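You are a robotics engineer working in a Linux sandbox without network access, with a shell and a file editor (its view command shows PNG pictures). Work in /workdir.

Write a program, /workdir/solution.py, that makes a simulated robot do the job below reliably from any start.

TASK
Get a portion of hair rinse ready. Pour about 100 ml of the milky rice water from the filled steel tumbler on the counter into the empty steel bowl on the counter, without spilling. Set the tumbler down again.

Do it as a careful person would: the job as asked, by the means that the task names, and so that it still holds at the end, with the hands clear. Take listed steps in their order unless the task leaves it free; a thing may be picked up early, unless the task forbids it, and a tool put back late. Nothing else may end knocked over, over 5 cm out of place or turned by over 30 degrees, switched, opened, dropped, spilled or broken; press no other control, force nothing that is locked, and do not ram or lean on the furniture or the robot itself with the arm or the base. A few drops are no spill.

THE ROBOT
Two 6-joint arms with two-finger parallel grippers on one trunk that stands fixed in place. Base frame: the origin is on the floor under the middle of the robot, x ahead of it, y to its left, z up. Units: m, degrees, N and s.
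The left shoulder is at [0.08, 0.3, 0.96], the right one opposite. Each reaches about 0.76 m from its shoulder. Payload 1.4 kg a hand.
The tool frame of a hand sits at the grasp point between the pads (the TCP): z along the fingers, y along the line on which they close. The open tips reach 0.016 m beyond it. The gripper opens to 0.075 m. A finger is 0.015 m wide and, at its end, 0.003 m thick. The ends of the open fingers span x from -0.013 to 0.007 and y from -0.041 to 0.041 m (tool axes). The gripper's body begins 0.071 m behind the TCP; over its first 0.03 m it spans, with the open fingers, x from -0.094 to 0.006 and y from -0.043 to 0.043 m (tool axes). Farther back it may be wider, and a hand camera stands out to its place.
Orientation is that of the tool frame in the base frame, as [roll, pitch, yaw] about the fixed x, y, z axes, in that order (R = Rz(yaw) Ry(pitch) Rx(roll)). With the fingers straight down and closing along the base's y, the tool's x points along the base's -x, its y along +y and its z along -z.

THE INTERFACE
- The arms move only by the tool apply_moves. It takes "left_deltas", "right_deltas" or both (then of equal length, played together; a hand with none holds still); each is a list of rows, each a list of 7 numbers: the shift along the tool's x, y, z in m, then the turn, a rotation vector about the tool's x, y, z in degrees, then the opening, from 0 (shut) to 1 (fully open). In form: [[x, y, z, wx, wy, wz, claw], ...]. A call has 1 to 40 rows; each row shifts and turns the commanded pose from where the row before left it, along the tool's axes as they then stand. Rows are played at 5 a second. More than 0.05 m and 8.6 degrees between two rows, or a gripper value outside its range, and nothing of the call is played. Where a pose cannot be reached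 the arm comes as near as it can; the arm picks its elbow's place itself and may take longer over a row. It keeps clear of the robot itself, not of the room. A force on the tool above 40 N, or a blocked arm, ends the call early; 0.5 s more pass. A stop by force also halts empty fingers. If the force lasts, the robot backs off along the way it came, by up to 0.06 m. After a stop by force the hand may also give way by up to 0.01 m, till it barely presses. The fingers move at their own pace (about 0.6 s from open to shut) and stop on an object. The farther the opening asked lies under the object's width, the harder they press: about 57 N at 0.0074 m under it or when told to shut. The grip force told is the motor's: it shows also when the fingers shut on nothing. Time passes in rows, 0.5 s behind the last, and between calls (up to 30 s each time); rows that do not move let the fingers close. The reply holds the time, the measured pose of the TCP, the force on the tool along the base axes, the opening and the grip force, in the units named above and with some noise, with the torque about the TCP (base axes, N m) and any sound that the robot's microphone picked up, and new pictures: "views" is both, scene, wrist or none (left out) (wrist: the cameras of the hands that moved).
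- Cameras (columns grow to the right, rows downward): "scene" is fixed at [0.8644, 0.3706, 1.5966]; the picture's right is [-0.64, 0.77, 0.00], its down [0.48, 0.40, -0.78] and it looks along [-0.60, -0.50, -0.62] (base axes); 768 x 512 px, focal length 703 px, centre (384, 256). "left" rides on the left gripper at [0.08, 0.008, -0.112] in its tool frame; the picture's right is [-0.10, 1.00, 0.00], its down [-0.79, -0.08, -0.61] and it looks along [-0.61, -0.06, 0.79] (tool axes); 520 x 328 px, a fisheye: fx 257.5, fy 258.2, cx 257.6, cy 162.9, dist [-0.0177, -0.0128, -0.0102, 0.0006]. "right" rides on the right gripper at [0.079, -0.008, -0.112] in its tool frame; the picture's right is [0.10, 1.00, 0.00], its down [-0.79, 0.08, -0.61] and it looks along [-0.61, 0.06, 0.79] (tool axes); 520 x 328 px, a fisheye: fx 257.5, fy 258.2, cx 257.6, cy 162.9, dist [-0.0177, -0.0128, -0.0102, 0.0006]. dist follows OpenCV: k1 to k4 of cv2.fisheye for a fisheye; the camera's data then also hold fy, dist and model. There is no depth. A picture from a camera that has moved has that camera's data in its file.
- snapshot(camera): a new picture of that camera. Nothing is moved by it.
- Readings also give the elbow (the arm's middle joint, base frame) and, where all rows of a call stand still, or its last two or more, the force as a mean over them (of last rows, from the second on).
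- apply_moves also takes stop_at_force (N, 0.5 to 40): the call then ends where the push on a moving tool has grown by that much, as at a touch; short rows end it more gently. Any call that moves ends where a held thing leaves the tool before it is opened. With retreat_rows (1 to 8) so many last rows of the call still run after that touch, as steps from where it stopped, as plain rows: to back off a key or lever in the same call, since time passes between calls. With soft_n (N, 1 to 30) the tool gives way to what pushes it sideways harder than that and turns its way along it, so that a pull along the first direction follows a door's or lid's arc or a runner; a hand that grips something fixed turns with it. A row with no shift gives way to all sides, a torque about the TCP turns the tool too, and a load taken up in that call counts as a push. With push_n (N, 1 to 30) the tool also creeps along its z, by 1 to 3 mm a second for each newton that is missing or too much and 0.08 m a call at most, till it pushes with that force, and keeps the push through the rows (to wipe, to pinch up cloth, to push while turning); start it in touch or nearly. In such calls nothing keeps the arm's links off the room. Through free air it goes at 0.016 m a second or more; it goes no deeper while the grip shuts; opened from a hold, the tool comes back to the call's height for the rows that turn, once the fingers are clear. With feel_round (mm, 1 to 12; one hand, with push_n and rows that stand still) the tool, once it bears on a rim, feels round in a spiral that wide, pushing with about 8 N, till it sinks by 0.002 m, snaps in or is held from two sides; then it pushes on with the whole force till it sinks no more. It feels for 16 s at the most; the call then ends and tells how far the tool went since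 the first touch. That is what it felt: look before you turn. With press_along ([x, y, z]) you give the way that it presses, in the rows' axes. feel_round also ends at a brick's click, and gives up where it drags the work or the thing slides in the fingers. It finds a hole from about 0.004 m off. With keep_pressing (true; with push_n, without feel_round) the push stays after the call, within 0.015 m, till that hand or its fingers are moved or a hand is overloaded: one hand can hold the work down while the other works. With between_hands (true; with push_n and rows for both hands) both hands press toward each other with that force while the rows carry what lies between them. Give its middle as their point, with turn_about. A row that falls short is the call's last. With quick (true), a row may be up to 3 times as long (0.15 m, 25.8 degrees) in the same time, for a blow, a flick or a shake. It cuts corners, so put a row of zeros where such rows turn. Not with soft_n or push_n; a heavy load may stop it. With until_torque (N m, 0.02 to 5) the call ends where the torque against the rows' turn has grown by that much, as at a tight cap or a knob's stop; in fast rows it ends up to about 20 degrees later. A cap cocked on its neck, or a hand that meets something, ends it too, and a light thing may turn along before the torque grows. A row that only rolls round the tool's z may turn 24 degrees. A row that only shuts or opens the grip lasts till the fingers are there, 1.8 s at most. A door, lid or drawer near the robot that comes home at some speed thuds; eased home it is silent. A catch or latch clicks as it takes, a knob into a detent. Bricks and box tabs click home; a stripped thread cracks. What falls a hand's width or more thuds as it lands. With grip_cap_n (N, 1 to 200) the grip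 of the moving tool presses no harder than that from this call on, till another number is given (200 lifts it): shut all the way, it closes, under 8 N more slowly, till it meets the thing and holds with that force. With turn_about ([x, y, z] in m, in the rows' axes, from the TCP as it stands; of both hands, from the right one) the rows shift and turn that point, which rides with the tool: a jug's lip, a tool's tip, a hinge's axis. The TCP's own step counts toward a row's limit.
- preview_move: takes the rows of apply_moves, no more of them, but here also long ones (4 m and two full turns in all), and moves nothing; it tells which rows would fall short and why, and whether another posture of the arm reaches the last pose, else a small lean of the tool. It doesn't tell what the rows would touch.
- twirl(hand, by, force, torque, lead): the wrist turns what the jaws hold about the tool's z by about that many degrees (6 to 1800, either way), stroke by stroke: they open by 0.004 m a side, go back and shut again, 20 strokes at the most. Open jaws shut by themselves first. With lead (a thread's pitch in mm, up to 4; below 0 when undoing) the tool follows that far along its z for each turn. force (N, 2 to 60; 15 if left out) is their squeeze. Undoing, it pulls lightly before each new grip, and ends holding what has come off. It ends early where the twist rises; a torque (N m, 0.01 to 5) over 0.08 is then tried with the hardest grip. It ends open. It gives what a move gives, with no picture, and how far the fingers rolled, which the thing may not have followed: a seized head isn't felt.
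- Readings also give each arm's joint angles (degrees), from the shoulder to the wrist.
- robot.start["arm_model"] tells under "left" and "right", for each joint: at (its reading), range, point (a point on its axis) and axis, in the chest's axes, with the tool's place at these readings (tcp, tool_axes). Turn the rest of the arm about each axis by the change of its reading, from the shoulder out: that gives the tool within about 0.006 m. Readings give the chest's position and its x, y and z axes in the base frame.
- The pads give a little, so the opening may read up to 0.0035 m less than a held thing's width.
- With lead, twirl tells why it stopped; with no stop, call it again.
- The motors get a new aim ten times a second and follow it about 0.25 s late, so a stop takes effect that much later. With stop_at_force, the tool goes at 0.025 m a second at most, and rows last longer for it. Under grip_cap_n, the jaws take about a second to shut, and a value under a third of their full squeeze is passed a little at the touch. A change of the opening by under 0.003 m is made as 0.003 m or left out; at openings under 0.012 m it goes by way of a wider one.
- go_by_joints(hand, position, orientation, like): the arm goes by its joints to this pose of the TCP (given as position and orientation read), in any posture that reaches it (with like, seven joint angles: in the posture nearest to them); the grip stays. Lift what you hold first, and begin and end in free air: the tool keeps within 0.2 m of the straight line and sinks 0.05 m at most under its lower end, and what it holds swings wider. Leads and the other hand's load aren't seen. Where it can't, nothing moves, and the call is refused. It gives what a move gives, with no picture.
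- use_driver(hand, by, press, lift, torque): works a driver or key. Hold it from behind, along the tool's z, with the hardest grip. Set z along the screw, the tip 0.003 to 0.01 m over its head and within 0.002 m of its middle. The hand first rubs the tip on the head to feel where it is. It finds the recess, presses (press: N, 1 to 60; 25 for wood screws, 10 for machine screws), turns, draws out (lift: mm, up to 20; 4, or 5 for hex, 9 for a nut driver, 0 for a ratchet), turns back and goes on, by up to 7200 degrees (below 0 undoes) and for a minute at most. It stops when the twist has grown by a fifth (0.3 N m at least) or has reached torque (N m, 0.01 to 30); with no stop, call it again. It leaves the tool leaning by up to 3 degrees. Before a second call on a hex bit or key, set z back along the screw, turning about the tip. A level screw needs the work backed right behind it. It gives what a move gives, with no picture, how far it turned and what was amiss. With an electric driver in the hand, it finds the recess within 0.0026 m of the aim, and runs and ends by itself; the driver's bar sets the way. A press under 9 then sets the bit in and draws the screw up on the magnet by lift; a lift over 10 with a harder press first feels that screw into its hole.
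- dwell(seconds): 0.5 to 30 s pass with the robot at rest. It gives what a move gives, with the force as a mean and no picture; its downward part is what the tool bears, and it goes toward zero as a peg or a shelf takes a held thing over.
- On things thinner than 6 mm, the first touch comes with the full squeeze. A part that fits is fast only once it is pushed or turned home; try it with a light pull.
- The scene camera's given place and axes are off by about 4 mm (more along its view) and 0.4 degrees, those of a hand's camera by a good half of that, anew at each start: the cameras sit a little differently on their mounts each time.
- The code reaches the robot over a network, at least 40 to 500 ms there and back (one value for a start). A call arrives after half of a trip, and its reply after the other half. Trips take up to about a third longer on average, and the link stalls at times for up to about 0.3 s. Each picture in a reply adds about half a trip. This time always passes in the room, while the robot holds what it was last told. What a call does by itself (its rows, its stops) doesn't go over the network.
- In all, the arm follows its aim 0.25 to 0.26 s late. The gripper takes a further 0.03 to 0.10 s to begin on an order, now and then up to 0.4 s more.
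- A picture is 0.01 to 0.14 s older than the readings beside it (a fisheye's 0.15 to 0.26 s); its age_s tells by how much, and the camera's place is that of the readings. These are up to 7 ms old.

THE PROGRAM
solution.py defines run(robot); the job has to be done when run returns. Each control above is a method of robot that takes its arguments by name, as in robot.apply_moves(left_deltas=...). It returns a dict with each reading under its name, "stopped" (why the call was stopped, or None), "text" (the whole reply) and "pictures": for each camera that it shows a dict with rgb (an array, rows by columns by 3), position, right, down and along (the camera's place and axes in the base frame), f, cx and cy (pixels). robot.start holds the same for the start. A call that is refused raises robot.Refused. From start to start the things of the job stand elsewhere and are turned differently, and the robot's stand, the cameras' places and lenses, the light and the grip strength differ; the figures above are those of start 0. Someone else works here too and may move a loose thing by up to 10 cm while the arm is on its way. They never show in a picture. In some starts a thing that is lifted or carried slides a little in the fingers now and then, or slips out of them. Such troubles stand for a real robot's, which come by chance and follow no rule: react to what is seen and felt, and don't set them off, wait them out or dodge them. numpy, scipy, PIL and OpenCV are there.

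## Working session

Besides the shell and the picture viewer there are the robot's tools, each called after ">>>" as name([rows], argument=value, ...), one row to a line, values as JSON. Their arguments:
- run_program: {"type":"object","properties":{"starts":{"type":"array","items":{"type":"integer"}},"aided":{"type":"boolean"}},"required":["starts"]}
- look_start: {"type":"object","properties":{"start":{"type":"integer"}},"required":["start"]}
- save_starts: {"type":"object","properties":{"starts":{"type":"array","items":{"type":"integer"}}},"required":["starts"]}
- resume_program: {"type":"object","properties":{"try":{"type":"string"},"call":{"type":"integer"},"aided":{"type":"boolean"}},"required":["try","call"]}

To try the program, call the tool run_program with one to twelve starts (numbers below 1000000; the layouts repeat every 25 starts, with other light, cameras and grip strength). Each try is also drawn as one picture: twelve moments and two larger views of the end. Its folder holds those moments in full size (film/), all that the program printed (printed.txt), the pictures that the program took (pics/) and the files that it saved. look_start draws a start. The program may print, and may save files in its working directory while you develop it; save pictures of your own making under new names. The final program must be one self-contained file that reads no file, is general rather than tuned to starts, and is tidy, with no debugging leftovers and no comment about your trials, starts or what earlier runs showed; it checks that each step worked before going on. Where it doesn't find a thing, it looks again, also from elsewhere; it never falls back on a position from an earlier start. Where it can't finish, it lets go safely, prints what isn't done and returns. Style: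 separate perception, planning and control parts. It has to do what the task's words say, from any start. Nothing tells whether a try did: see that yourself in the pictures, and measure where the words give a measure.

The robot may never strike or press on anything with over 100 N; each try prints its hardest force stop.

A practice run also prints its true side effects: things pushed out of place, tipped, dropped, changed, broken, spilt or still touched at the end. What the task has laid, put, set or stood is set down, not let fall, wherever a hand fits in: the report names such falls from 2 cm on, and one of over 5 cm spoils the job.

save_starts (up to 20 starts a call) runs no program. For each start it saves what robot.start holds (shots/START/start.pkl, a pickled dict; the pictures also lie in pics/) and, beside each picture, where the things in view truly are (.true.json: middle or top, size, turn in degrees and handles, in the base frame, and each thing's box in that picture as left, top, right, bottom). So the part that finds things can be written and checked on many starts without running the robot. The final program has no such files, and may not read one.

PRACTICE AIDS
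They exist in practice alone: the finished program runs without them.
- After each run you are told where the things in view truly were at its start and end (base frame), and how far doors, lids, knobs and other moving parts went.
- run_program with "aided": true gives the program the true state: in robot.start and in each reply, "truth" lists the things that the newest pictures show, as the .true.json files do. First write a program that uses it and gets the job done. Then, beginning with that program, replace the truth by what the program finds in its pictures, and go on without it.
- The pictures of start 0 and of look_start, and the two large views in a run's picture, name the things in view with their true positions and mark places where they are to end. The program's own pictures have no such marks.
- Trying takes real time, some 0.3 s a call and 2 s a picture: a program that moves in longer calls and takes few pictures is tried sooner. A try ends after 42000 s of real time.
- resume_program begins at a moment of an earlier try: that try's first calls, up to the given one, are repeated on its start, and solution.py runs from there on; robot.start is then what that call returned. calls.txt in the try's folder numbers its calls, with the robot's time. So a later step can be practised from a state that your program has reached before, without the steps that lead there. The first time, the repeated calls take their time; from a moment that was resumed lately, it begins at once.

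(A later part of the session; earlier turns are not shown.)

View /workdir/dev/v.png

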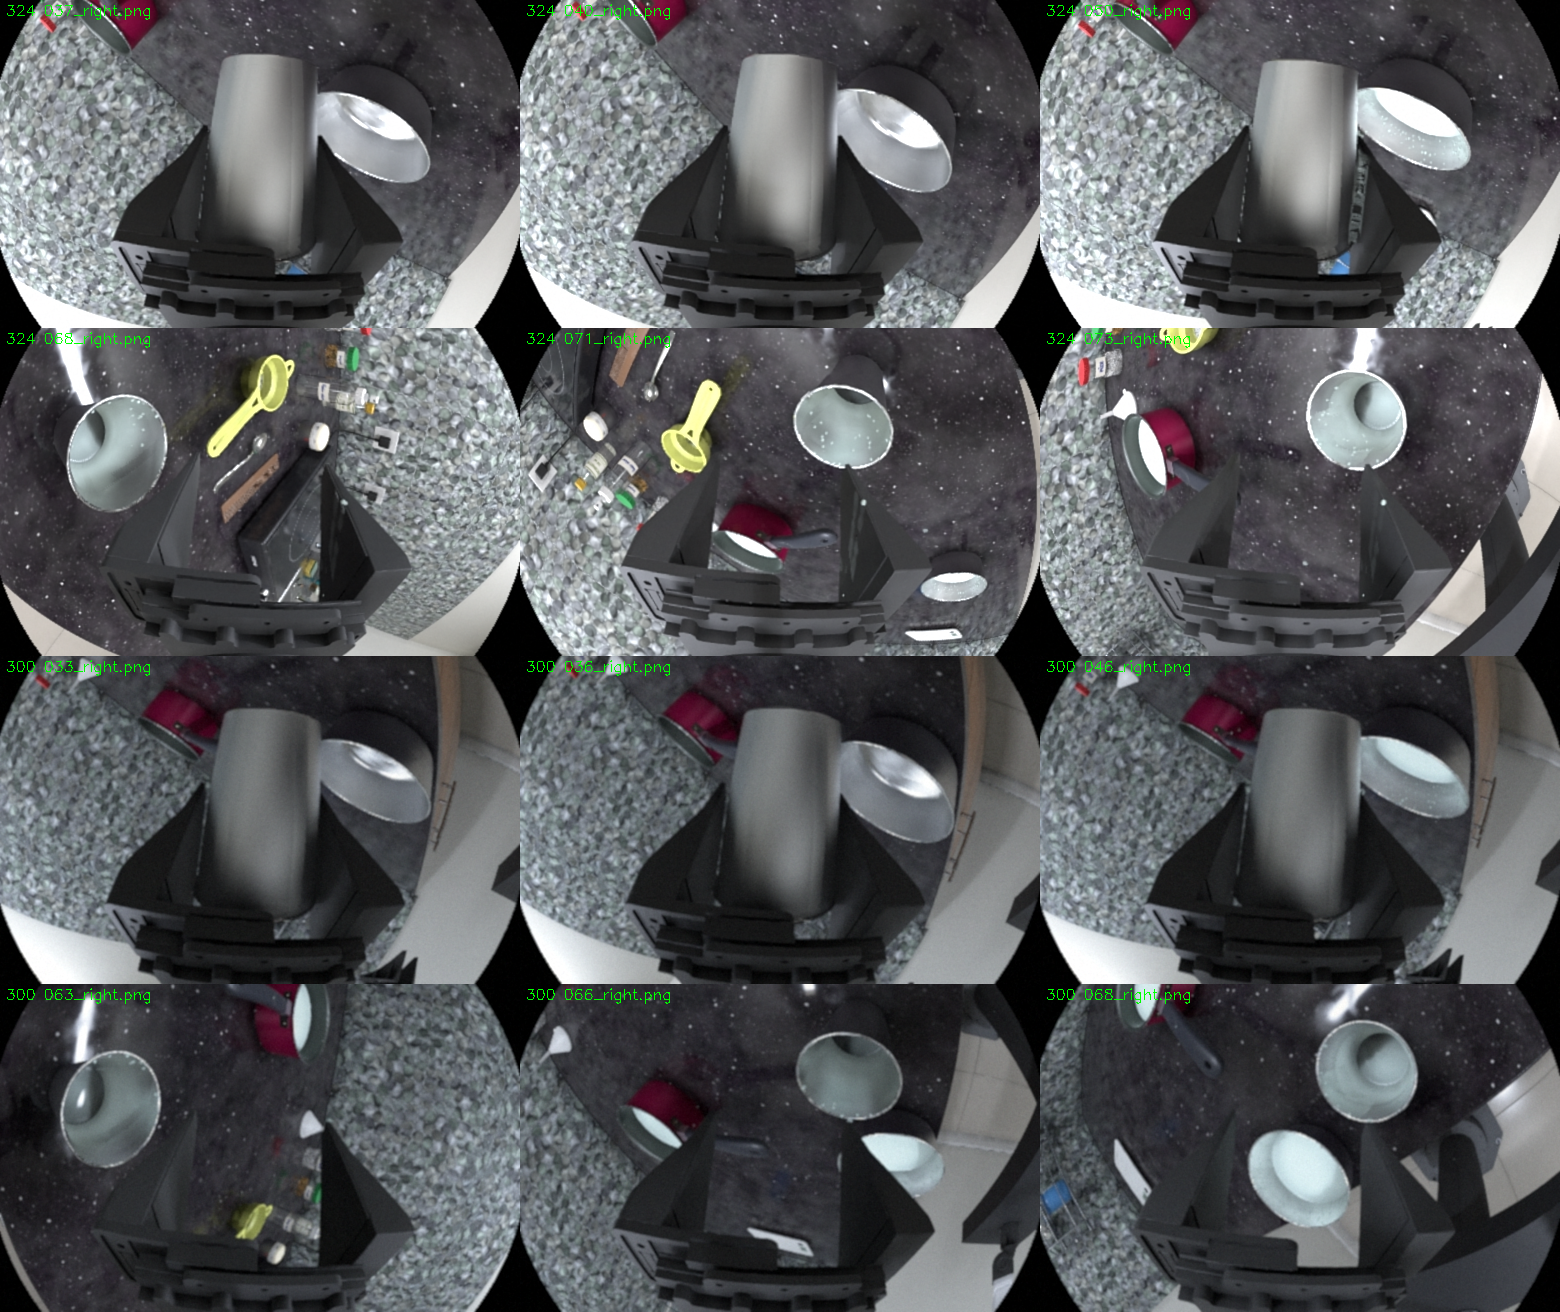

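```bash
cd /workdir; cat src/a_models.py src/b_perception.py; cat runs/017_start324/pics/050_right.json
```

```text
"""Pour about 100 ml of rice water from the steel tumbler into the steel bowl.

The vessels are found by their rims. The liquid line inside the tumbler tells how much it
holds, and its shape tells how far it has to be tilted to give up the portion. When it stands
on the counter again the line is read once more, and a short portion is topped up.

Units are metres, degrees, seconds and millilitres.
"""
from dataclasses import dataclass
from itertools import product

import cv2
import numpy as np
from scipy import ndimage
from scipy.optimize import least_squares
from scipy.spatial.transform import Rotation

# ======================================================================================
# Geometry and models
# ======================================================================================

PORTION = 100.0
COUNTER_HEIGHT = 0.88
UP = np.array([0.0, 0.0, 1.0])


class Trouble(Exception):
    """A step did not work."""


def unit(vector):
    return vector / (np.linalg.norm(vector, axis=-1, keepdims=True) + 1e-12)


def turn(axis, angle):
    """Rotation matrices about an axis, for one angle or an array of them."""
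    return Rotation.from_rotvec(np.radians(angle)[..., None] * unit(np.asarray(axis, float))).as_matrix()


def align(source, target):
    """The smallest rotation that takes one direction to another."""
    return turn(np.cross(source, target), angle_between(source, target))


def angle_between(a, b):
    return np.degrees(np.arctan2(np.linalg.norm(np.cross(a, b)), np.dot(a, b)))


def direction(heading):
    return np.array([np.cos(np.radians(heading)), np.sin(np.radians(heading)), 0.0])


def heading_of(vector):
    return np.degrees(np.arctan2(vector[1], vector[0]))


def spacing(a, b):
    """Horizontal distance."""
    return np.linalg.norm((a - b)[..., :2], axis=-1)


def circle(centre, radius, normal=UP, count=120):
    first = unit(np.cross([0.0, 1.0, 0.0], normal))
    angles = np.linspace(0, 2 * np.pi, count, endpoint=False)[:, None]
    return centre + radius * (np.cos(angles) * first + np.sin(angles) * np.cross(normal, first))


@dataclass(frozen=True)
class Pose:
    position: np.ndarray
    axes: np.ndarray

    def carry(self, points):
        """From this frame to the base frame."""
        return self.position + points @ self.axes.T

    def local(self, points):
        """From the base frame to this frame."""
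        return (points - self.position) @ self.axes

    def shifted(self, offset):
        return Pose(self.position + offset, self.axes)

    def swing_to(self, other):
        """The turn to another pose, as a rotation vector in this frame."""
        return Rotation.from_matrix(self.axes.T @ other.axes).as_rotvec(degrees=True)

    def toward(self, other, share):
        return Pose(self.position + share * (other.position - self.position),
                    self.axes @ Rotation.from_rotvec(share * self.swing_to(other), degrees=True).as_matrix())


@dataclass(frozen=True)
class Rim:
    """The mouth of a vessel: its centre and the direction in which it opens."""
    centre: np.ndarray
    normal: np.ndarray


@dataclass(frozen=True)
class Vessel:
    name: str
    radius: float
    height: float

    @property
    def top(self):
        return COUNTER_HEIGHT + self.height


TUMBLER = Vessel("tumbler", 0.036, 0.095)
BOWL = Vessel("bowl", 0.0678, 0.053)
TAPER = 0.094
SHEET = 0.0006
LIP_RADIUS = 0.0352
CAPACITY = 0.92e6  # millilitres that the tumbler takes for each cubic metre of its plain cone
CLING_ANGLE = 1.3  # the liquid clings to the lip as if the tilt were so much less


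def outer_radius(depth):
    """Of the tumbler's wall, so far under its rim."""
    return 0.0253 + TAPER * (TUMBLER.height - depth)


def inner_radius(depth):
    return outer_radius(depth) - SHEET


SLICE = 0.00025
DEPTHS = np.arange(SLICE / 2, TUMBLER.height - 0.001, SLICE)


def volume_under(depth):
    """What the upright tumbler holds when the liquid stands so far under its rim."""
    return CAPACITY * SLICE * np.sum(np.pi * inner_radius(DEPTHS[DEPTHS > depth]) ** 2)


def volume_kept(tilt):
    """What the tumbler can hold at this tilt."""
    radius = inner_radius(DEPTHS)
    shore = np.clip((LIP_RADIUS - DEPTHS / np.tan(np.radians(tilt))) / radius, -1, 1)
    return CAPACITY * SLICE * np.sum(radius ** 2 * (np.arccos(shore) - shore * np.sqrt(1 - shore ** 2)))


def tilt_keeping(volume):
    tilts = np.arange(90.0, 4.0, -1.0)
    return float(np.interp(volume, [volume_kept(tilt) for tilt in tilts], tilts))


def tumbler_points(mouth):
    depths = np.linspace(0, TUMBLER.height, 13)
    return np.vstack([circle(mouth.centre - depth * mouth.normal,
                             outer_radius(depth) if depth else TUMBLER.radius, mouth.normal, 16)
                      for depth in depths])


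def finger_points(opening, side):
    """Corners of a finger in the tool frame."""
    corners = np.array([[0.007, 0.0, 0.016], [-0.013, 0.0, 0.016], [0.007, 0.003, 0.016],
                        [-0.013, 0.003, 0.016], [0.013, 0.0, -0.03], [0.012, 0.015, -0.03],
                        [0.01, 0.02, -0.05], [0.006, 0.0, -0.071], [0.006, 0.025, -0.071],
                        [-0.06, 0.0, -0.071], [-0.06, 0.015, -0.071]])
    return (corners + [0, opening / 2, 0]) * [1, side, 1]


def hand_points(opening=0.075):
    """Corners of the fingers, the gripper's body, the camera and the wrist in the tool frame."""
    body = list(product((0.006, -0.044, -0.094), (-0.043, 0.043), (-0.071, -0.101)))
    camera = list(product((0.09,), (-0.018, 0.018), (-0.1, -0.125)))
    wrist = list(product((-0.004, -0.084), (-0.035, 0.035), (-0.2,)))
    return np.vstack([finger_points(opening, 1), finger_points(opening, -1), body, camera, wrist])


# ======================================================================================
# Perception
# ======================================================================================

class View:
    """A picture with its camera model."""

    def __init__(self, picture):
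        rgb = np.asarray(picture["rgb"])
        grey = cv2.cvtColor(rgb, cv2.COLOR_RGB2GRAY)
        blurred = cv2.GaussianBlur(rgb.astype(np.float32), (0, 0), 1.5)
        self.chroma = np.ptp(blurred, axis=2) / (blurred.max(2) + 25)
        self.grey = grey.astype(np.float32)
        self.shade = np.log(self.grey + 20)
        self.soft = cv2.GaussianBlur(self.shade, (0, 0), 1.0)
        self.eye = np.array(picture["position"], float)
        axes = np.column_stack([picture["right"], picture["down"], picture["along"]])
        self.axes = Rotation.from_matrix(axes).as_matrix()
        self.focal = np.array([picture["f"], picture.get("fy", picture["f"])])
        self.middle = np.array([picture["cx"], picture["cy"]]) - 0.5
        self.fisheye = picture.get("dist")
        self.clear = np.zeros(grey.shape, np.uint8)
        self.clear[3:-3, 3:-3] = 1
        if self.fisheye is not None:
            rows, columns = np.indices(grey.shape)
            self.clear[np.hypot(columns - self.middle[0], rows - self.middle[1]) > 0.97 * self.focal[0]] = 0

    def swing(self, rotation, pivot):
        """Correct the camera's pose by a rotation about a point."""
        self.eye = pivot + rotation @ (self.eye - pivot)
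        self.axes = rotation @ self.axes

    def project(self, points):
        local = (points - self.eye) @ self.axes
        if self.fisheye is None:
            return local[..., :2] / np.maximum(local[..., 2:], 1e-3) * self.focal + self.middle
        aside = np.maximum(np.hypot(local[..., 0], local[..., 1]), 1e-9)
        angle = np.minimum(np.arctan2(aside, local[..., 2]), 1.3)
        bent = angle * np.polyval([*self.fisheye[::-1], 1.0], angle ** 2)
        return local[..., :2] * (bent / aside)[..., None] * self.focal + self.middle

    def region(self, points):
        """The part of the picture that these points span, as a mask."""
        hull = cv2.convexHull(np.clip(self.project(points), -2000, 2000).astype(np.int32))
        return cv2.fillConvexPoly(np.zeros_like(self.clear), hull, 1) > 0

    def hide(self, points):
        self.clear[ndimage.binary_dilation(self.region(points), np.ones((3, 3)), 3)] = 0

    def hide_hand(self, tool, opening):
        for side in (-1, 1):
            self.hide(tool.carry(finger_points(opening, side)))
        body = product((0.006, -0.094), np.linspace(-0.05, 0.05, 5), (-0.071, -0.1))
        self.hide(tool.carry(np.array(list(body))))

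    def shows(self, pixels):
        return sample(self.clear, pixels, order=0) > 0


def sample(image, pixels, order=1):
    return ndimage.map_coordinates(image, [pixels[..., 1], pixels[..., 0]], order=order, mode="nearest")


def curve_normals(pixels):
    tangents = unit(np.gradient(pixels, axis=-2))
    return np.stack([tangents[..., 1], -tangents[..., 0]], -1)


def find_edges(view, pixels, normals, reach, either_sign=False):
    """Near each pixel, the step from bright to dark along its normal; and whether there is one."""
    offsets = np.arange(-reach - 1, reach + 1.01, 0.25)
    tangents = np.stack([-normals[:, 1], normals[:, 0]], 1)
    lines = pixels[:, None] + normals[:, None] * offsets[:, None]
    profile = np.mean([sample(view.grey, lines + tangents[:, None] * aside) for aside in (-1, 0, 1)], 0)
    fall = -4 * ndimage.gaussian_filter1d(profile, 2, axis=1, order=1)
    if either_sign:
        fall = np.abs(fall)
    contrast = fall / (ndimage.gaussian_filter1d(profile, 4, axis=1) + 30)
    best = 4 + np.argmax((contrast * np.exp(-0.5 * (offsets / reach) ** 2))[:, 4:-4], 1)
    each = np.arange(len(pixels))
    for _ in range(3):
        best = best + (fall[each, best + 1] > fall[each, best]) - (fall[each, best - 1] > fall[each, best])
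    before, peak, after = (fall[each, best + step] for step in (-1, 0, 1))
    fine = np.clip(0.5 * (before - after) / np.minimum(before - 2 * peak + after, -1e-6), -1, 1)
    edges = pixels + normals * (offsets[best] + 0.25 * fine)[:, None]
    return edges, (contrast[each, best] > 0.04) & view.shows(edges)


def nudged(rim, change):
    """A rim shifted by the first three numbers and tipped by the last two."""
    first = unit(np.cross([0.0, 1.0, 0.0], rim.normal))
    return Rim(rim.centre + change[:3],
               unit(rim.normal + change[3] * first + change[4] * np.cross(rim.normal, first)))


def ring_peaks(view, vessel, near, span, normal, step=0.0015):
    """Places in a plane where a bright disc as wide as the vessel's mouth shows, with scores."""
    plane = Pose(near, align(UP, normal))
    ticks = [np.arange(-half, half, step) for half in np.broadcast_to(span, 2) + vessel.radius]
    grid = np.stack(np.meshgrid(*ticks, [0.0], indexing="ij"), -1)[:, :, 0]
    pixels = view.project(plane.carry(grid)).astype(np.float32)
    flat = cv2.remap(view.shade, pixels, None, cv2.INTER_LINEAR, borderMode=cv2.BORDER_REPLICATE)
    slopes = np.array(np.gradient(cv2.GaussianBlur(flat, (0, 0), 0.8)))
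    slopes *= cv2.remap(view.clear, pixels, None, cv2.INTER_NEAREST) / (np.hypot(*slopes) + 0.03)
    size = int(vessel.radius / step) + 4
    spokes = np.mgrid[-size:size + 1, -size:size + 1]
    length = np.hypot(*spokes) + 1e-9
    band = np.exp(-0.5 * ((length - vessel.radius / step - 0.6) / 0.7) ** 2)
    score = -sum(cv2.filter2D(slope, -1, (band / band.sum() * spoke / length).astype(np.float32),
                              borderType=cv2.BORDER_CONSTANT) for slope, spoke in zip(slopes, spokes))
    tops = (score == ndimage.maximum_filter(score, 15)) & (score > 0.1) & np.all(np.abs(grid[..., :2]) <= span, -1)
    return list(zip(score[tops], plane.carry(grid[tops])))


def fit_rim(view, vessel, guess, tip_freedom):
    """Fit the vessel's rim to the edges near a guess.

    Gives the rim and, for points all round it, which are in sight and which lie on an edge.
    """
    def drawn(change):
        rim = nudged(guess, change)
        return view.project(circle(rim.centre, vessel.radius, rim.normal))

    change = np.zeros(5)
    for reach in (6, 4, 2.5, 1.5, 1.5):
        pixels = drawn(change)
        normals = curve_normals(pixels)
        normals *= np.sign(np.sum(normals * (pixels - pixels.mean(0))))
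        edges, found = find_edges(view, pixels, normals, reach)

        def misfit(trial):
            off = np.sum((drawn(trial) - edges) * normals, 1)[found]
            return np.r_[off, trial[:3] * 5, np.degrees(trial[3:]) * 0.3 / tip_freedom]

        change = least_squares(misfit, change, loss="cauchy", f_scale=reach / 4,
                               x_scale=[0.001] * 3 + [0.01] * 2, max_nfev=15).x
    pixels = drawn(change)
    on_edge = found & (np.abs(np.sum((pixels - edges) * normals, 1)) < 0.7)
    return nudged(guess, change), view.shows(pixels), on_edge


def looks_like_steel(view, vessel, rim):
    """Whether a supposed vessel shows no colour, and its mouth is bright throughout."""
    foot = circle(rim.centre - vessel.height * rim.normal, 0.7 * vessel.radius, rim.normal)
    body = view.region(np.vstack([circle(rim.centre, vessel.radius, rim.normal), foot])) & (view.clear > 0)
    mouth = view.region(circle(rim.centre, 0.85 * vessel.radius, rim.normal)) & (view.clear > 0)
    if not mouth.any():
        return False
    dark, bright = np.percentile(view.grey[mouth], [15, 85]) + 10
    return np.mean(view.chroma[body] > 0.3) < 0.12 and dark > 0.26 * bright


def find_rims(view, vessel, near, span, normal=UP, rise=0.018, tip=0.0, tip_freedom=6.0):
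    """Rims of the vessel's size within span of a place, the best first.

    The place may be off by rise along the normal, and the normal by tip.
    """
    across = np.cross(near - view.eye, normal)
    peaks = []
    for lift in np.arange(-rise, rise + 1e-6, 0.006):
        for lean in np.arange(-tip, tip + 1e-6, 3.0):
            tipped = turn(across, lean) @ normal
            peaks += [(score, Rim(centre, tipped))
                      for score, centre in ring_peaks(view, vessel, near + lift * normal, span, tipped)]
    tried, rims = [], []
    for _, guess in sorted(peaks, key=lambda peak: -peak[0]):
        pixel = view.project(guess.centre)
        if any(np.linalg.norm(pixel - other) < 4 for other in tried):
            continue
        tried.append(pixel)
        rim, in_sight, on_edge = fit_rim(view, vessel, guess, tip_freedom)
        if (on_edge.mean() > 0.3 and on_edge.sum() > 0.55 * in_sight.sum()
                and abs((rim.centre - near) @ normal) < rise + 0.05 * np.linalg.norm(rim.centre - view.eye)
                and angle_between(rim.normal, normal) < tip + 5 and looks_like_steel(view, vessel, rim)):
            rims.append((on_edge.mean(), rim))
        if len(tried) == 5:
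            break
    return [rim for _, rim in sorted(rims, key=lambda entry: -entry[0])]


def scene_places(view, vessel):
    """Where on the counter, within the arms' reach, the fixed camera shows such a vessel."""
    rims = find_rims(view, vessel, np.array([0.53, 0.0, vessel.top]), (0.26, 0.52), rise=0.0, tip_freedom=0.5)
    sights = [rim.centre - view.eye for rim in rims
              if view.shows(view.project(circle(rim.centre, vessel.radius))).mean() > 0.7]
    return [view.eye + sight * (vessel.top - view.eye[2]) / sight[2] for sight in sights]


def lies_within(view, tumbler, bowl):
    """Whether a supposed tumbler rim is only the bowl's rim, or a ring on its inside."""
    mouth = view.project(circle(bowl, BOWL.radius + 0.015)).astype(np.float32)
    ring = view.project(circle(tumbler, TUMBLER.radius, count=20))
    return np.mean([cv2.pointPolygonTest(mouth, tuple(pixel), False) > 0 for pixel in ring]) > 0.7


def liquid_line_evidence(view, rim):
    """For each of DEPTHS, how sharp a level line runs along the tumbler's far wall there."""
    to_eye = view.eye - rim.centre
    away = -unit(to_eye - (to_eye @ rim.normal) * rim.normal)
    spokes = turn(rim.normal, np.linspace(-50, 50, 60)) @ away
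    wall = (rim.centre - DEPTHS[:, None, None] * rim.normal + inner_radius(DEPTHS)[:, None, None] * spokes)
    sight = view.eye - wall
    exits = wall + sight * (DEPTHS[:, None] / (sight @ rim.normal))[..., None]
    pixels = view.project(wall)
    seen = (np.linalg.norm(exits - rim.centre, axis=-1) < TUMBLER.radius - 0.0035) & view.shows(pixels)
    shade = ndimage.uniform_filter1d(sample(view.shade, pixels), 9, axis=1)
    slope = ndimage.gaussian_filter1d(shade, 2, axis=0, order=1)
    sharp = np.abs(slope - ndimage.gaussian_filter1d(slope, 10, axis=0))
    evidence = np.sum(np.sqrt(sharp / SLICE * 0.001) * seen, 1) / np.maximum(seen.sum(1), 25)
    return np.where(DEPTHS > 0.012, evidence, 0.0)


def liquid_depth(evidences):
    """The depth of the liquid line from several pictures, and how many times it outdoes the next best."""
    evidences = [evidence - np.median(evidence[evidence > 0]) for evidence in evidences if evidence.any()]
    if not evidences:
        return None, 0.0
    total = sum(ndimage.maximum_filter1d(evidence, 13) for evidence in evidences)
    apart = np.abs(DEPTHS - DEPTHS[np.argmax(ndimage.gaussian_filter1d(total, 4))])
    near = np.where(apart < 0.006, evidences, -np.inf)
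    telling = near[near.max(1) >= 0.3 * near.max()]
    return np.median(DEPTHS[telling.argmax(1)]), total.max() / max(total[apart > 0.008].max(), 1e-6)


def tumbler_outline(eye, centre, normal):
    """The curves that bound the tumbler for an eye under its rim: both sides, foot and rim.

    centre and normal may be stacks of poses.
    """
    centre, normal = centre[..., None, :], normal[..., None, :]
    height = np.sum((eye - centre) * normal, -1, keepdims=True)
    level = eye - centre - height * normal
    front = unit(level)
    aside = np.cross(normal, front)
    depths = np.linspace(0.01, TUMBLER.height - 0.004, 32)[:, None]
    radius = outer_radius(depths)
    cosine = (radius + TAPER * (height + depths)) / np.linalg.norm(level, axis=-1, keepdims=True)
    curves = [centre - depths * normal + radius * (cosine * front + side * np.sqrt(1 - cosine ** 2) * aside)
              for side in (-1, 1)]
    angles = np.radians(np.linspace(-55, 55, 32))[:, None]
    arc = np.cos(angles) * front + np.sin(angles) * aside
    curves.append(centre - TUMBLER.height * normal + (outer_radius(TUMBLER.height) - 0.001) * arc)
    curves.append(centre + TUMBLER.radius * arc)
    return np.stack(curves, -3)


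def outline_score(view, centre, normal, slack):
    """How well the tumbler's outline parts a smooth inside from its background, from 0 to 1.

    The outline may be off by slack pixels.
    """
    pixels = view.project(tumbler_outline(view.eye, centre, normal))
    outward = curve_normals(pixels)
    outward *= np.sign(np.sum(outward * (pixels - pixels.mean((-2, -3), keepdims=True)), -1, keepdims=True))
    step = sample(view.shade, pixels + slack * outward) - sample(view.shade, pixels - slack * outward)
    inside = sample(view.soft, pixels - (2 + slack) * outward)
    rough = ndimage.uniform_filter1d(np.abs(inside - ndimage.uniform_filter1d(inside, 5)), 7)
    edge = np.tanh(np.abs(ndimage.uniform_filter1d(step, 3)) / 0.12) / (1 + (rough / 0.03) ** 2)
    shown = view.shows(pixels)
    return np.sum(edge * shown, (-1, -2)) / np.maximum(shown.sum((-1, -2)), 48)


def fit_tumbler(view, guess, aside, shifts, roll):
    """The tumbler's rim from its outline near a guess, and the fit's score.

    It may be shifted by about so much ahead, aside and along its axis, and rolled by about so
    much to the side. How it tips toward the camera hardly shows, and is kept as guessed.
    """
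    aside = unit(aside - (aside @ guess.normal) * guess.normal)
    steps = np.array([np.cross(aside, guess.normal), aside, guess.normal]) * np.array(shifts)[:, None]

    def posed(change):
        normal = unit(guess.normal + np.radians(roll) * change[..., 3:] * aside)
        return guess.centre + change[..., :3] @ steps + (normal - guess.normal) * TUMBLER.height / 2, normal

    def drawn(change):
        return view.project(tumbler_outline(view.eye, *posed(change)))

    random = np.random.default_rng(0)
    changes = 1.2 * random.normal(size=(6000, 4))
    for stage, slack in enumerate((4, 3, 2.5, 2, 1.5, 1, 1, 1, 1)):
        scores = outline_score(view, *posed(changes), slack)
        order = np.argsort(0.004 * np.sum(changes ** 2, 1) - scores)
        elite = changes[order[:60]]
        changes = np.vstack([elite, np.repeat(elite, 15, 0) + 0.3 * 0.7 ** stage * random.normal(size=(900, 4))])
    best = elite[0]
    for reach in (2.5, 1.5, 1.5):
        normals = curve_normals(drawn(best)).reshape(-1, 2)
        edges, found = find_edges(view, drawn(best).reshape(-1, 2), normals, reach, either_sign=True)

        def misfit(trial):
            return np.r_[np.sum((drawn(trial).reshape(-1, 2) - edges) * normals, 1)[found], 0.7 * trial]

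        best = least_squares(misfit, best, loss="cauchy", f_scale=0.6).x
    return Rim(*posed(best)), scores[order[0]]


def standing_tumbler(view, place, heading):
    """Where the tumbler's rim is, seen from the side along a heading, or None.

    A fit near the expected place stands unless one farther off is clearly better.
    """
    guess, aside = Rim(place, UP), direction(heading + 90)
    near, near_score = fit_tumbler(view, guess, aside, (0.008, 0.005, 0.005), 1.0)
    far, far_score = fit_tumbler(view, guess, aside, (0.012, 0.012, 0.007), 1.5)
    rim, score = (far, far_score) if far_score > near_score + 0.04 else (near, near_score)
    enough = np.interp(spacing(rim.centre, place), [0.008, 0.02], [0.52, 0.62])
    return rim.centre if score > enough and spacing(rim.centre, place) < 0.045 else None


{"position": [0.3908, -0.1574, 1.0479], "right": [-0.596, 0.5763, -0.5591], "down": [-0.3512, 0.439, 0.827], "along": [0.722, 0.6893, -0.0593], "f": 257.5, "cx": 257.6, "cy": 162.9, "fy": 258.2, "dist": [-0.0177, -0.0128, -0.0102, 0.0006], "model": "fisheye", "age_s": 0.193}
```

```bash
cd /workdir; cat src/c_planning.py; ls dev
```

```text
# ======================================================================================
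# Planning
# ======================================================================================

SIDES = {"right": 1, "left": -1}
JOINT_LOW = np.array([-148.0, -88.0, 2.0, -88.0, 2.0, -118.0])
JOINT_HIGH = np.array([173.0, 118.0, 175.0, 88.0, 178.0, 118.0])
LEVEL_HAND = np.array([[0.0, 0.0, 1.0], [0.0, 1.0, 0.0], [-1.0, 0.0, 0.0]])
ENOUGH_MARGIN = 0.012
LEAST_MARGIN = 0.004
GRASP_PITCH = 28.0
GRASP_DEPTH = 0.044
STAND_OFF = 0.06
RIM_CLEARANCE = 0.016
CARRY_CLEARANCE = 0.032
CARRY_HEIGHT = 0.02


def arm_base(side):
    return np.array([0.06, -0.3 * SIDES[side], 0.96])


def reach_margin(side, position, axes):
    """Room left to full stretch or to a joint's limit (1.5 mm a degree), for stacks of poses."""
    wrist = position - 0.166 * axes[..., 2] - 0.044 * axes[..., 0] - arm_base(side)
    swing = np.arctan2(wrist[..., 1], wrist[..., 0])
    local = np.swapaxes(turn(UP, np.degrees(swing)), -1, -2) @ axes
    slope = np.arctan2(-local[..., 2, 2], local[..., 0, 2])
    upward = np.sin(slope)[..., None] * local[..., 0, :] + np.cos(slope)[..., None] * local[..., 2, :]
    out = np.hypot(wrist[..., 0], wrist[..., 1]) - 0.02 - 0.074 * np.cos(slope)
    up = wrist[..., 2] + 0.074 * np.sin(slope)
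    upper, fore, stretch = 0.264, np.hypot(0.245, 0.06), np.hypot(out, up)
    bend = np.arccos(np.clip((stretch ** 2 - upper ** 2 - fore ** 2) / (2 * upper * fore), -1, 1))
    shoulder = np.arctan2(out, up) - np.arctan2(fore * np.sin(bend), upper + fore * np.cos(bend))
    elbow = bend + np.arctan2(0.06, 0.245)
    mirror = SIDES[side]
    joints = np.degrees(np.stack([mirror * swing, shoulder, elbow, slope - shoulder - elbow + np.pi / 2,
                                  np.pi / 2 - mirror * np.arcsin(np.clip(local[..., 1, 2], -1, 1)),
                                  mirror * np.arctan2(upward[..., 1], -upward[..., 0])], -1))
    to_limits = np.minimum(joints - JOINT_LOW, JOINT_HIGH - joints).min(-1)
    return np.minimum(0.0015 * to_limits, upper + fore - stretch)


def path_margin(side, path):
    return reach_margin(side, np.array([pose.position for pose in path]),
                        np.array([pose.axes for pose in path])).min()


def hand_axes(heading, pitch, roll=0.0):
    """Tool axes for fingers that point this way; unrolled, the camera is underneath."""
    return turn(UP, heading) @ turn([0, 1, 0], pitch) @ turn([1, 0, 0], roll) @ LEVEL_HAND


def gentle_shares(start, end, speed, turn_speed):
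    """Shares of the way between two poses, at 5 a second, that set out and arrive gently."""
    distance, angle = np.linalg.norm(end.position - start.position), np.linalg.norm(start.swing_to(end))
    count = max(2, int(np.ceil(7.5 * max(distance / speed, angle / turn_speed))))
    times = np.arange(1, count + 1) / count
    return times * times * (3 - 2 * times)


def straight_path(start, end, speed=0.12, turn_speed=30.0):
    return [start.toward(end, share) for share in gentle_shares(start, end, speed, turn_speed)]


def ready_pose(side, heading):
    """High up and drawn in."""
    return Pose(arm_base(side) + 0.28 * direction(heading) + 0.14 * UP, hand_axes(heading, 60.0))


def parked_pose(side):
    return ready_pose(side, -35.0 * SIDES[side])


def free_route(side, start, end):
    """A path for the empty hand that the arm can follow and that stays above the vessels."""
    def lowest(pose):
        return pose.carry(hand_points())[:, 2].min()

    floor = min(TUMBLER.top + 0.03, lowest(start), lowest(end)) - 0.005
    least_margin = min(0.002, path_margin(side, [start]) - 0.002)
    first, last = (ready_pose(side, heading_of(pose.position - arm_base(side))) for pose in (start, end))
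    hump = start.toward(end, 0.5).shifted(0.03 * UP)
    for stops in ([], [hump], [first], [last], [first, last]):
        poses = [start, *stops, end]
        path = [pose for a, b in zip(poses, poses[1:]) for pose in straight_path(a, b, 0.2, 38.0)]
        if path_margin(side, path) > least_margin and min(map(lowest, path)) > floor:
            return path
    raise Trouble("there is no way for the hand to its next place")


def viewpoint(side, camera, target, elevation, distance):
    """A hand pose whose camera looks down on the target about so steeply, from about so far."""
    spots = np.radians([(0, 10), (0, 17), (-15, 17), (15, 17), (-28, 14), (28, 14), (-36, 8), (36, 8)])
    rays = np.c_[np.sin(spots[:, 0]) * np.cos(spots[:, 1]), -np.sin(spots[:, 1]),
                 np.cos(spots[:, 0]) * np.cos(spots[:, 1])] @ camera.axes.T
    veer, pitch, roll, spot, farther = np.array(list(product(
        (-15, 0, 15), range(10, 91, 5), range(-100, 101, 25), range(len(spots)), (0, 0.02, 0.04, 0.07, 0.11)))).T
    axes = hand_axes(heading_of(target - arm_base(side)) + veer, pitch, roll)
    sight = np.einsum("nij,nj->ni", axes, rays[spot.astype(int)])
    position = target - (distance + farther)[:, None] * sight - axes @ camera.position
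    lowest = position[:, 2] + (axes[:, 2] @ hand_points().T).min(1)
    cost = (np.abs(np.degrees(np.arcsin(-sight[:, 2])) - elevation) + 120 * farther + 0.06 * np.abs(roll)
            + 0.05 * np.abs(veer) + 3 * np.abs(spots[spot.astype(int), 0]))
    cost[(reach_margin(side, position, axes) < 0.02) | (lowest < TUMBLER.top + 0.038)] = np.inf
    best = np.argmin(cost)
    if np.isinf(cost[best]):
        raise Trouble("the camera cannot be brought to look there")
    return Pose(position[best], axes[best])


def grasp_pose(tumbler, heading):
    """From the side, with the camera between hand and counter."""
    return Pose(tumbler - GRASP_DEPTH * UP, hand_axes(heading, GRASP_PITCH))


def upright_axes(mouth, heading):
    """Tool axes that keep the tumbler upright; mouth is its rim in the tool frame."""
    axes = align(mouth.normal, UP)
    return turn(UP, heading - heading_of(axes[:, 2])) @ axes


def standing_pose(mouth, tumbler, heading):
    axes = upright_axes(mouth, heading)
    return Pose(tumbler - axes @ mouth.centre, axes)


def sighting_pose(tumbler, heading):
    """On the way to the grasp, the last pose from which the whole rim shows."""
    return Pose(tumbler + 0.065 * UP - 0.06 * direction(heading), hand_axes(heading, 40.0))


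def backed_off(grasp, rise=0.0):
    return grasp.shifted(rise * UP - STAND_OFF * direction(heading_of(grasp.axes[:, 2])))


def nominal_mouth():
    grasp = grasp_pose(np.zeros(3), 0.0)
    return Rim(grasp.local(np.zeros(3)), UP @ grasp.axes)


def laden_hand_points(mouth):
    return np.vstack([tumbler_points(mouth), hand_points(0.062)])


def at_carrying_height(pose, mouth, bowl, counter):
    """The pose raised or lowered so that the tumbler is low over the counter, but well over the bowl near it."""
    points = pose.carry(laden_hand_points(mouth))
    floor = np.interp(spacing(points, bowl) - BOWL.radius, [0.02, 0.1],
                      [bowl[2] + CARRY_CLEARANCE, counter + CARRY_HEIGHT])
    return pose.shifted(np.max(floor - points[:, 2]) * UP)


def carrying_path(side, start, end, mouth, bowl, counter, front):
    """A way at carrying height that bends away from the things at the counter's back, toward x = front."""
    depths = np.array([pose.carry(mouth.centre)[0] for pose in (start, end)])
    behind = np.minimum(depths - min(*depths, front), 0.4 * spacing(start.position, end.position))
    for bend in (1.0, 0.5, 0.0):
        across = []
        for share in [0.0, *gentle_shares(start, end, 0.1, 22.0)]:
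            weights = np.array([1 - share, share])
            pose = start.toward(end, share).shifted(-bend * behind @ (weights - weights ** 3) * direction(0))
            across.append(at_carrying_height(pose, mouth, bowl, counter))
        if path_margin(side, across) > min(ENOUGH_MARGIN, path_margin(side, [across[0], across[-1]]) - 0.002):
            break
    return straight_path(start, across[0], 0.07) + across[1:] + straight_path(across[-1], end, 0.07)


def taking_weight(aim):
    """The aim that just raises the tumbler; it allows for the soft joints giving under the load."""
    heading = heading_of(aim.axes[:, 2])
    return Pose(aim.position + 0.035 * UP + 0.006 * direction(heading), turn(direction(heading - 90), 3.0) @ aim.axes)


def bowl_clearance(points, bowl):
    return np.hypot(np.maximum(spacing(points, bowl) - BOWL.radius, 0), np.maximum(points[:, 2] - bowl[2], 0)).min()


def plan_grasp(side, tumbler, bowl):
    """The best heading from which to take or put down the tumbler, and the margin that it leaves."""
    corners = hand_points()
    hand = np.vstack([corners, (corners[:, None] + corners).reshape(-1, 3)[::3] / 2])
    options = []
    for veer in range(-60, 61, 10):
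        heading = heading_of(tumbler - arm_base(side)) + veer
        grasp = grasp_pose(tumbler, heading)
        low = [grasp, grasp.toward(backed_off(grasp), 0.5), backed_off(grasp)]
        lifted = at_carrying_height(grasp, nominal_mouth(), bowl, tumbler[2] - TUMBLER.height)
        high = [backed_off(grasp, 0.1), taking_weight(lifted), sighting_pose(tumbler, heading)]
        clearance = min(bowl_clearance(pose.carry(hand), bowl) for pose in low)
        margin = min(path_margin(side, low + high), clearance - 0.003, 0.03)
        options.append((margin - 0.0001 * abs(veer), margin, heading))
    _, margin, heading = max(options)
    return heading, margin


@dataclass(frozen=True)
class Pour:
    """A way to pour: where the hand points, and how far aside from that the tumbler tips."""
    heading: float
    aside: float

    def pose(self, mouth, bowl, tilt, high=0.0):
        """The hand's pose at this tilt.

        With high at 0 the lip is as low over the bowl as is safe. While the wall is steep, the
        first liquid may run down it, so the foot is kept over the bowl too. With high at 1 the
        hand is drawn back to where its camera sees the bowl, and clears it wherever it stands.
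        """
        onward = direction(self.heading + self.aside)
        tipping = turn(np.cross(UP, onward), tilt)
        axes = tipping @ upright_axes(mouth, self.heading)
        lip = axes @ mouth.centre + LIP_RADIUS * tipping @ onward
        past_middle = np.interp(tilt, [52, 68], [0.02, -0.005])
        position = bowl + past_middle * onward - lip
        points = Pose(position, axes).carry(laden_hand_points(mouth))
        outside = np.maximum(spacing(points, bowl) - BOWL.radius - 0.008, 0)
        low_lift = np.max(bowl[2] + np.maximum(RIM_CLEARANCE - outside, -0.02) - points[:, 2])
        high_lift = bowl[2] + CARRY_CLEARANCE - points[:, 2].min()
        drawn_back = (high_lift - low_lift) * UP - 0.03 * direction(self.heading) - (0.047 + past_middle) * onward
        return Pose(position + low_lift * UP + high * drawn_back, axes)


def pour_tilts(held, keep):
    """The tilts at which to look for the bowl, to come down over it, and to stop."""
    onset = tilt_keeping(held)
    return float(np.clip(onset - 15, 0, 32)), onset - 7, tilt_keeping(keep)


def plan_pour(side, mouth, bowl, tilts, like=None):
    """The best way to pour with this arm, and the margin that it leaves.

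    The tumbler tips sideways and forward, so that the stream passes in front of the fingers
    and the hand's camera sees the bowl.
    """
    options = []
    for veer, aside in product(range(-40, 41, 10), (-72, -60, -48, 48, 60, 72)):
        pour = Pour(heading_of(bowl - arm_base(side)) + veer, aside)
        poses = [pour.pose(mouth, bowl, tilt) for tilt in np.linspace(tilts[1], tilts[2] + 4, 3)]
        poses += [pour.pose(mouth, bowl, tilt, high=1) for tilt in (0.0, tilts[0])]
        margin = min(path_margin(side, poses), 0.03)
        awkward = abs(veer) + 5 * abs(abs(aside) - 60) + 10 * (aside * SIDES[side] < 0)
        if like is not None:
            awkward += abs(pour.heading - like.heading) + abs(aside - like.aside)
        options.append((margin - 0.0001 * awkward, margin, pour))
    _, margin, pour = max(options, key=lambda option: option[0])
    return pour, margin


def plan_arms(tumbler, bowl, tilts, enough):
    """Which arm takes the tumbler, and None if it also pours, else where it leaves it for the other.

    One arm does both if that leaves enough margin.
    """
    grasps = {side: plan_grasp(side, tumbler, bowl)[1] for side in SIDES}
    pours = {side: plan_pour(side, nominal_mouth(), bowl, tilts)[1] for side in SIDES}
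    side = max(SIDES, key=lambda each: min(grasps[each], pours[each]) - 0.01 * spacing(tumbler, arm_base(each)))
    direct = min(grasps[side], pours[side])
    taker, pourer = max(SIDES, key=grasps.get), max(SIDES, key=pours.get)
    if direct < enough and taker != pourer:
        onward = (bowl + (TUMBLER.height - BOWL.height) * UP - tumbler) / spacing(tumbler, bowl)
        spots = [tumbler + way * onward for way in np.arange(0, max(spacing(tumbler, bowl) - 0.15, 0.001), 0.02)]
        margins = [min(plan_grasp(each, spot, bowl)[1] for each in SIDES) for spot in spots]
        if min(max(margins), grasps[taker], pours[pourer]) > max(direct, LEAST_MARGIN):
            return taker, spots[np.argmax(margins)]
    if direct < LEAST_MARGIN:
        raise Trouble("the vessels are out of reach")
    return side, None


def plan_setting_down(side, wanted, bowl):
    """The free place nearest to the wanted one, no nearer to the counter's edge, and the heading for it."""
    offsets = sorted(product((0, 0.03, 0.06), np.arange(-0.1, 0.101, 0.02), (0,)), key=np.linalg.norm)
    for spot in wanted + np.array(offsets):
        if spacing(spot, bowl) > BOWL.radius + TUMBLER.radius + 0.005:
            heading, margin = plan_grasp(side, spot, bowl)
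            if margin > LEAST_MARGIN:
                return spot, heading
    return wanted, plan_grasp(side, wanted, bowl)[0]


bird.py
build.py
crop_b.png
crop_t.png
crops.py
exp1.py
exp2.py
exp3.py
explib.py
feas.py
kin.py
layouts.py
lib.py
per.py
pics.py
sheet.py
sheet0.png
sheet10.png
sheet20.png
sheet30.png
t_14.py
t_14b.py
t_18.py
t_24.py
t_3.py
t_32.py
t_34.py
t_9.py
t_9b.py
t_bird.py
t_bowl.py
t_bowl2.py
t_bright.py
t_bright2.py
t_bright3.py
t_byaw.py
t_col.py
t_disp.py
t_dz.py
t_ends.py
t_err.py
t_false.py
t_fing.py
t_g1.py
t_g2.py
t_gauge.py
t_handle.py
t_held.py
t_held2.py
t_hold.py
t_lag.py
t_lean.py
t_lean2.py
t_plan.py
t_pre.py
t_pre2.py
t_prof.py
t_pud.py
t_pud2.py
t_rad.py
t_rel.py
t_roll.py
t_route.py
t_scene.py
t_scene2.py
t_start.py
t_sum.py
t_tilt.py
t_unwrap.py
table.py
trace.py
v.png
v0.png
v2.png
wrap.py
x_moved.py
x_scale.py
zoom.py
```

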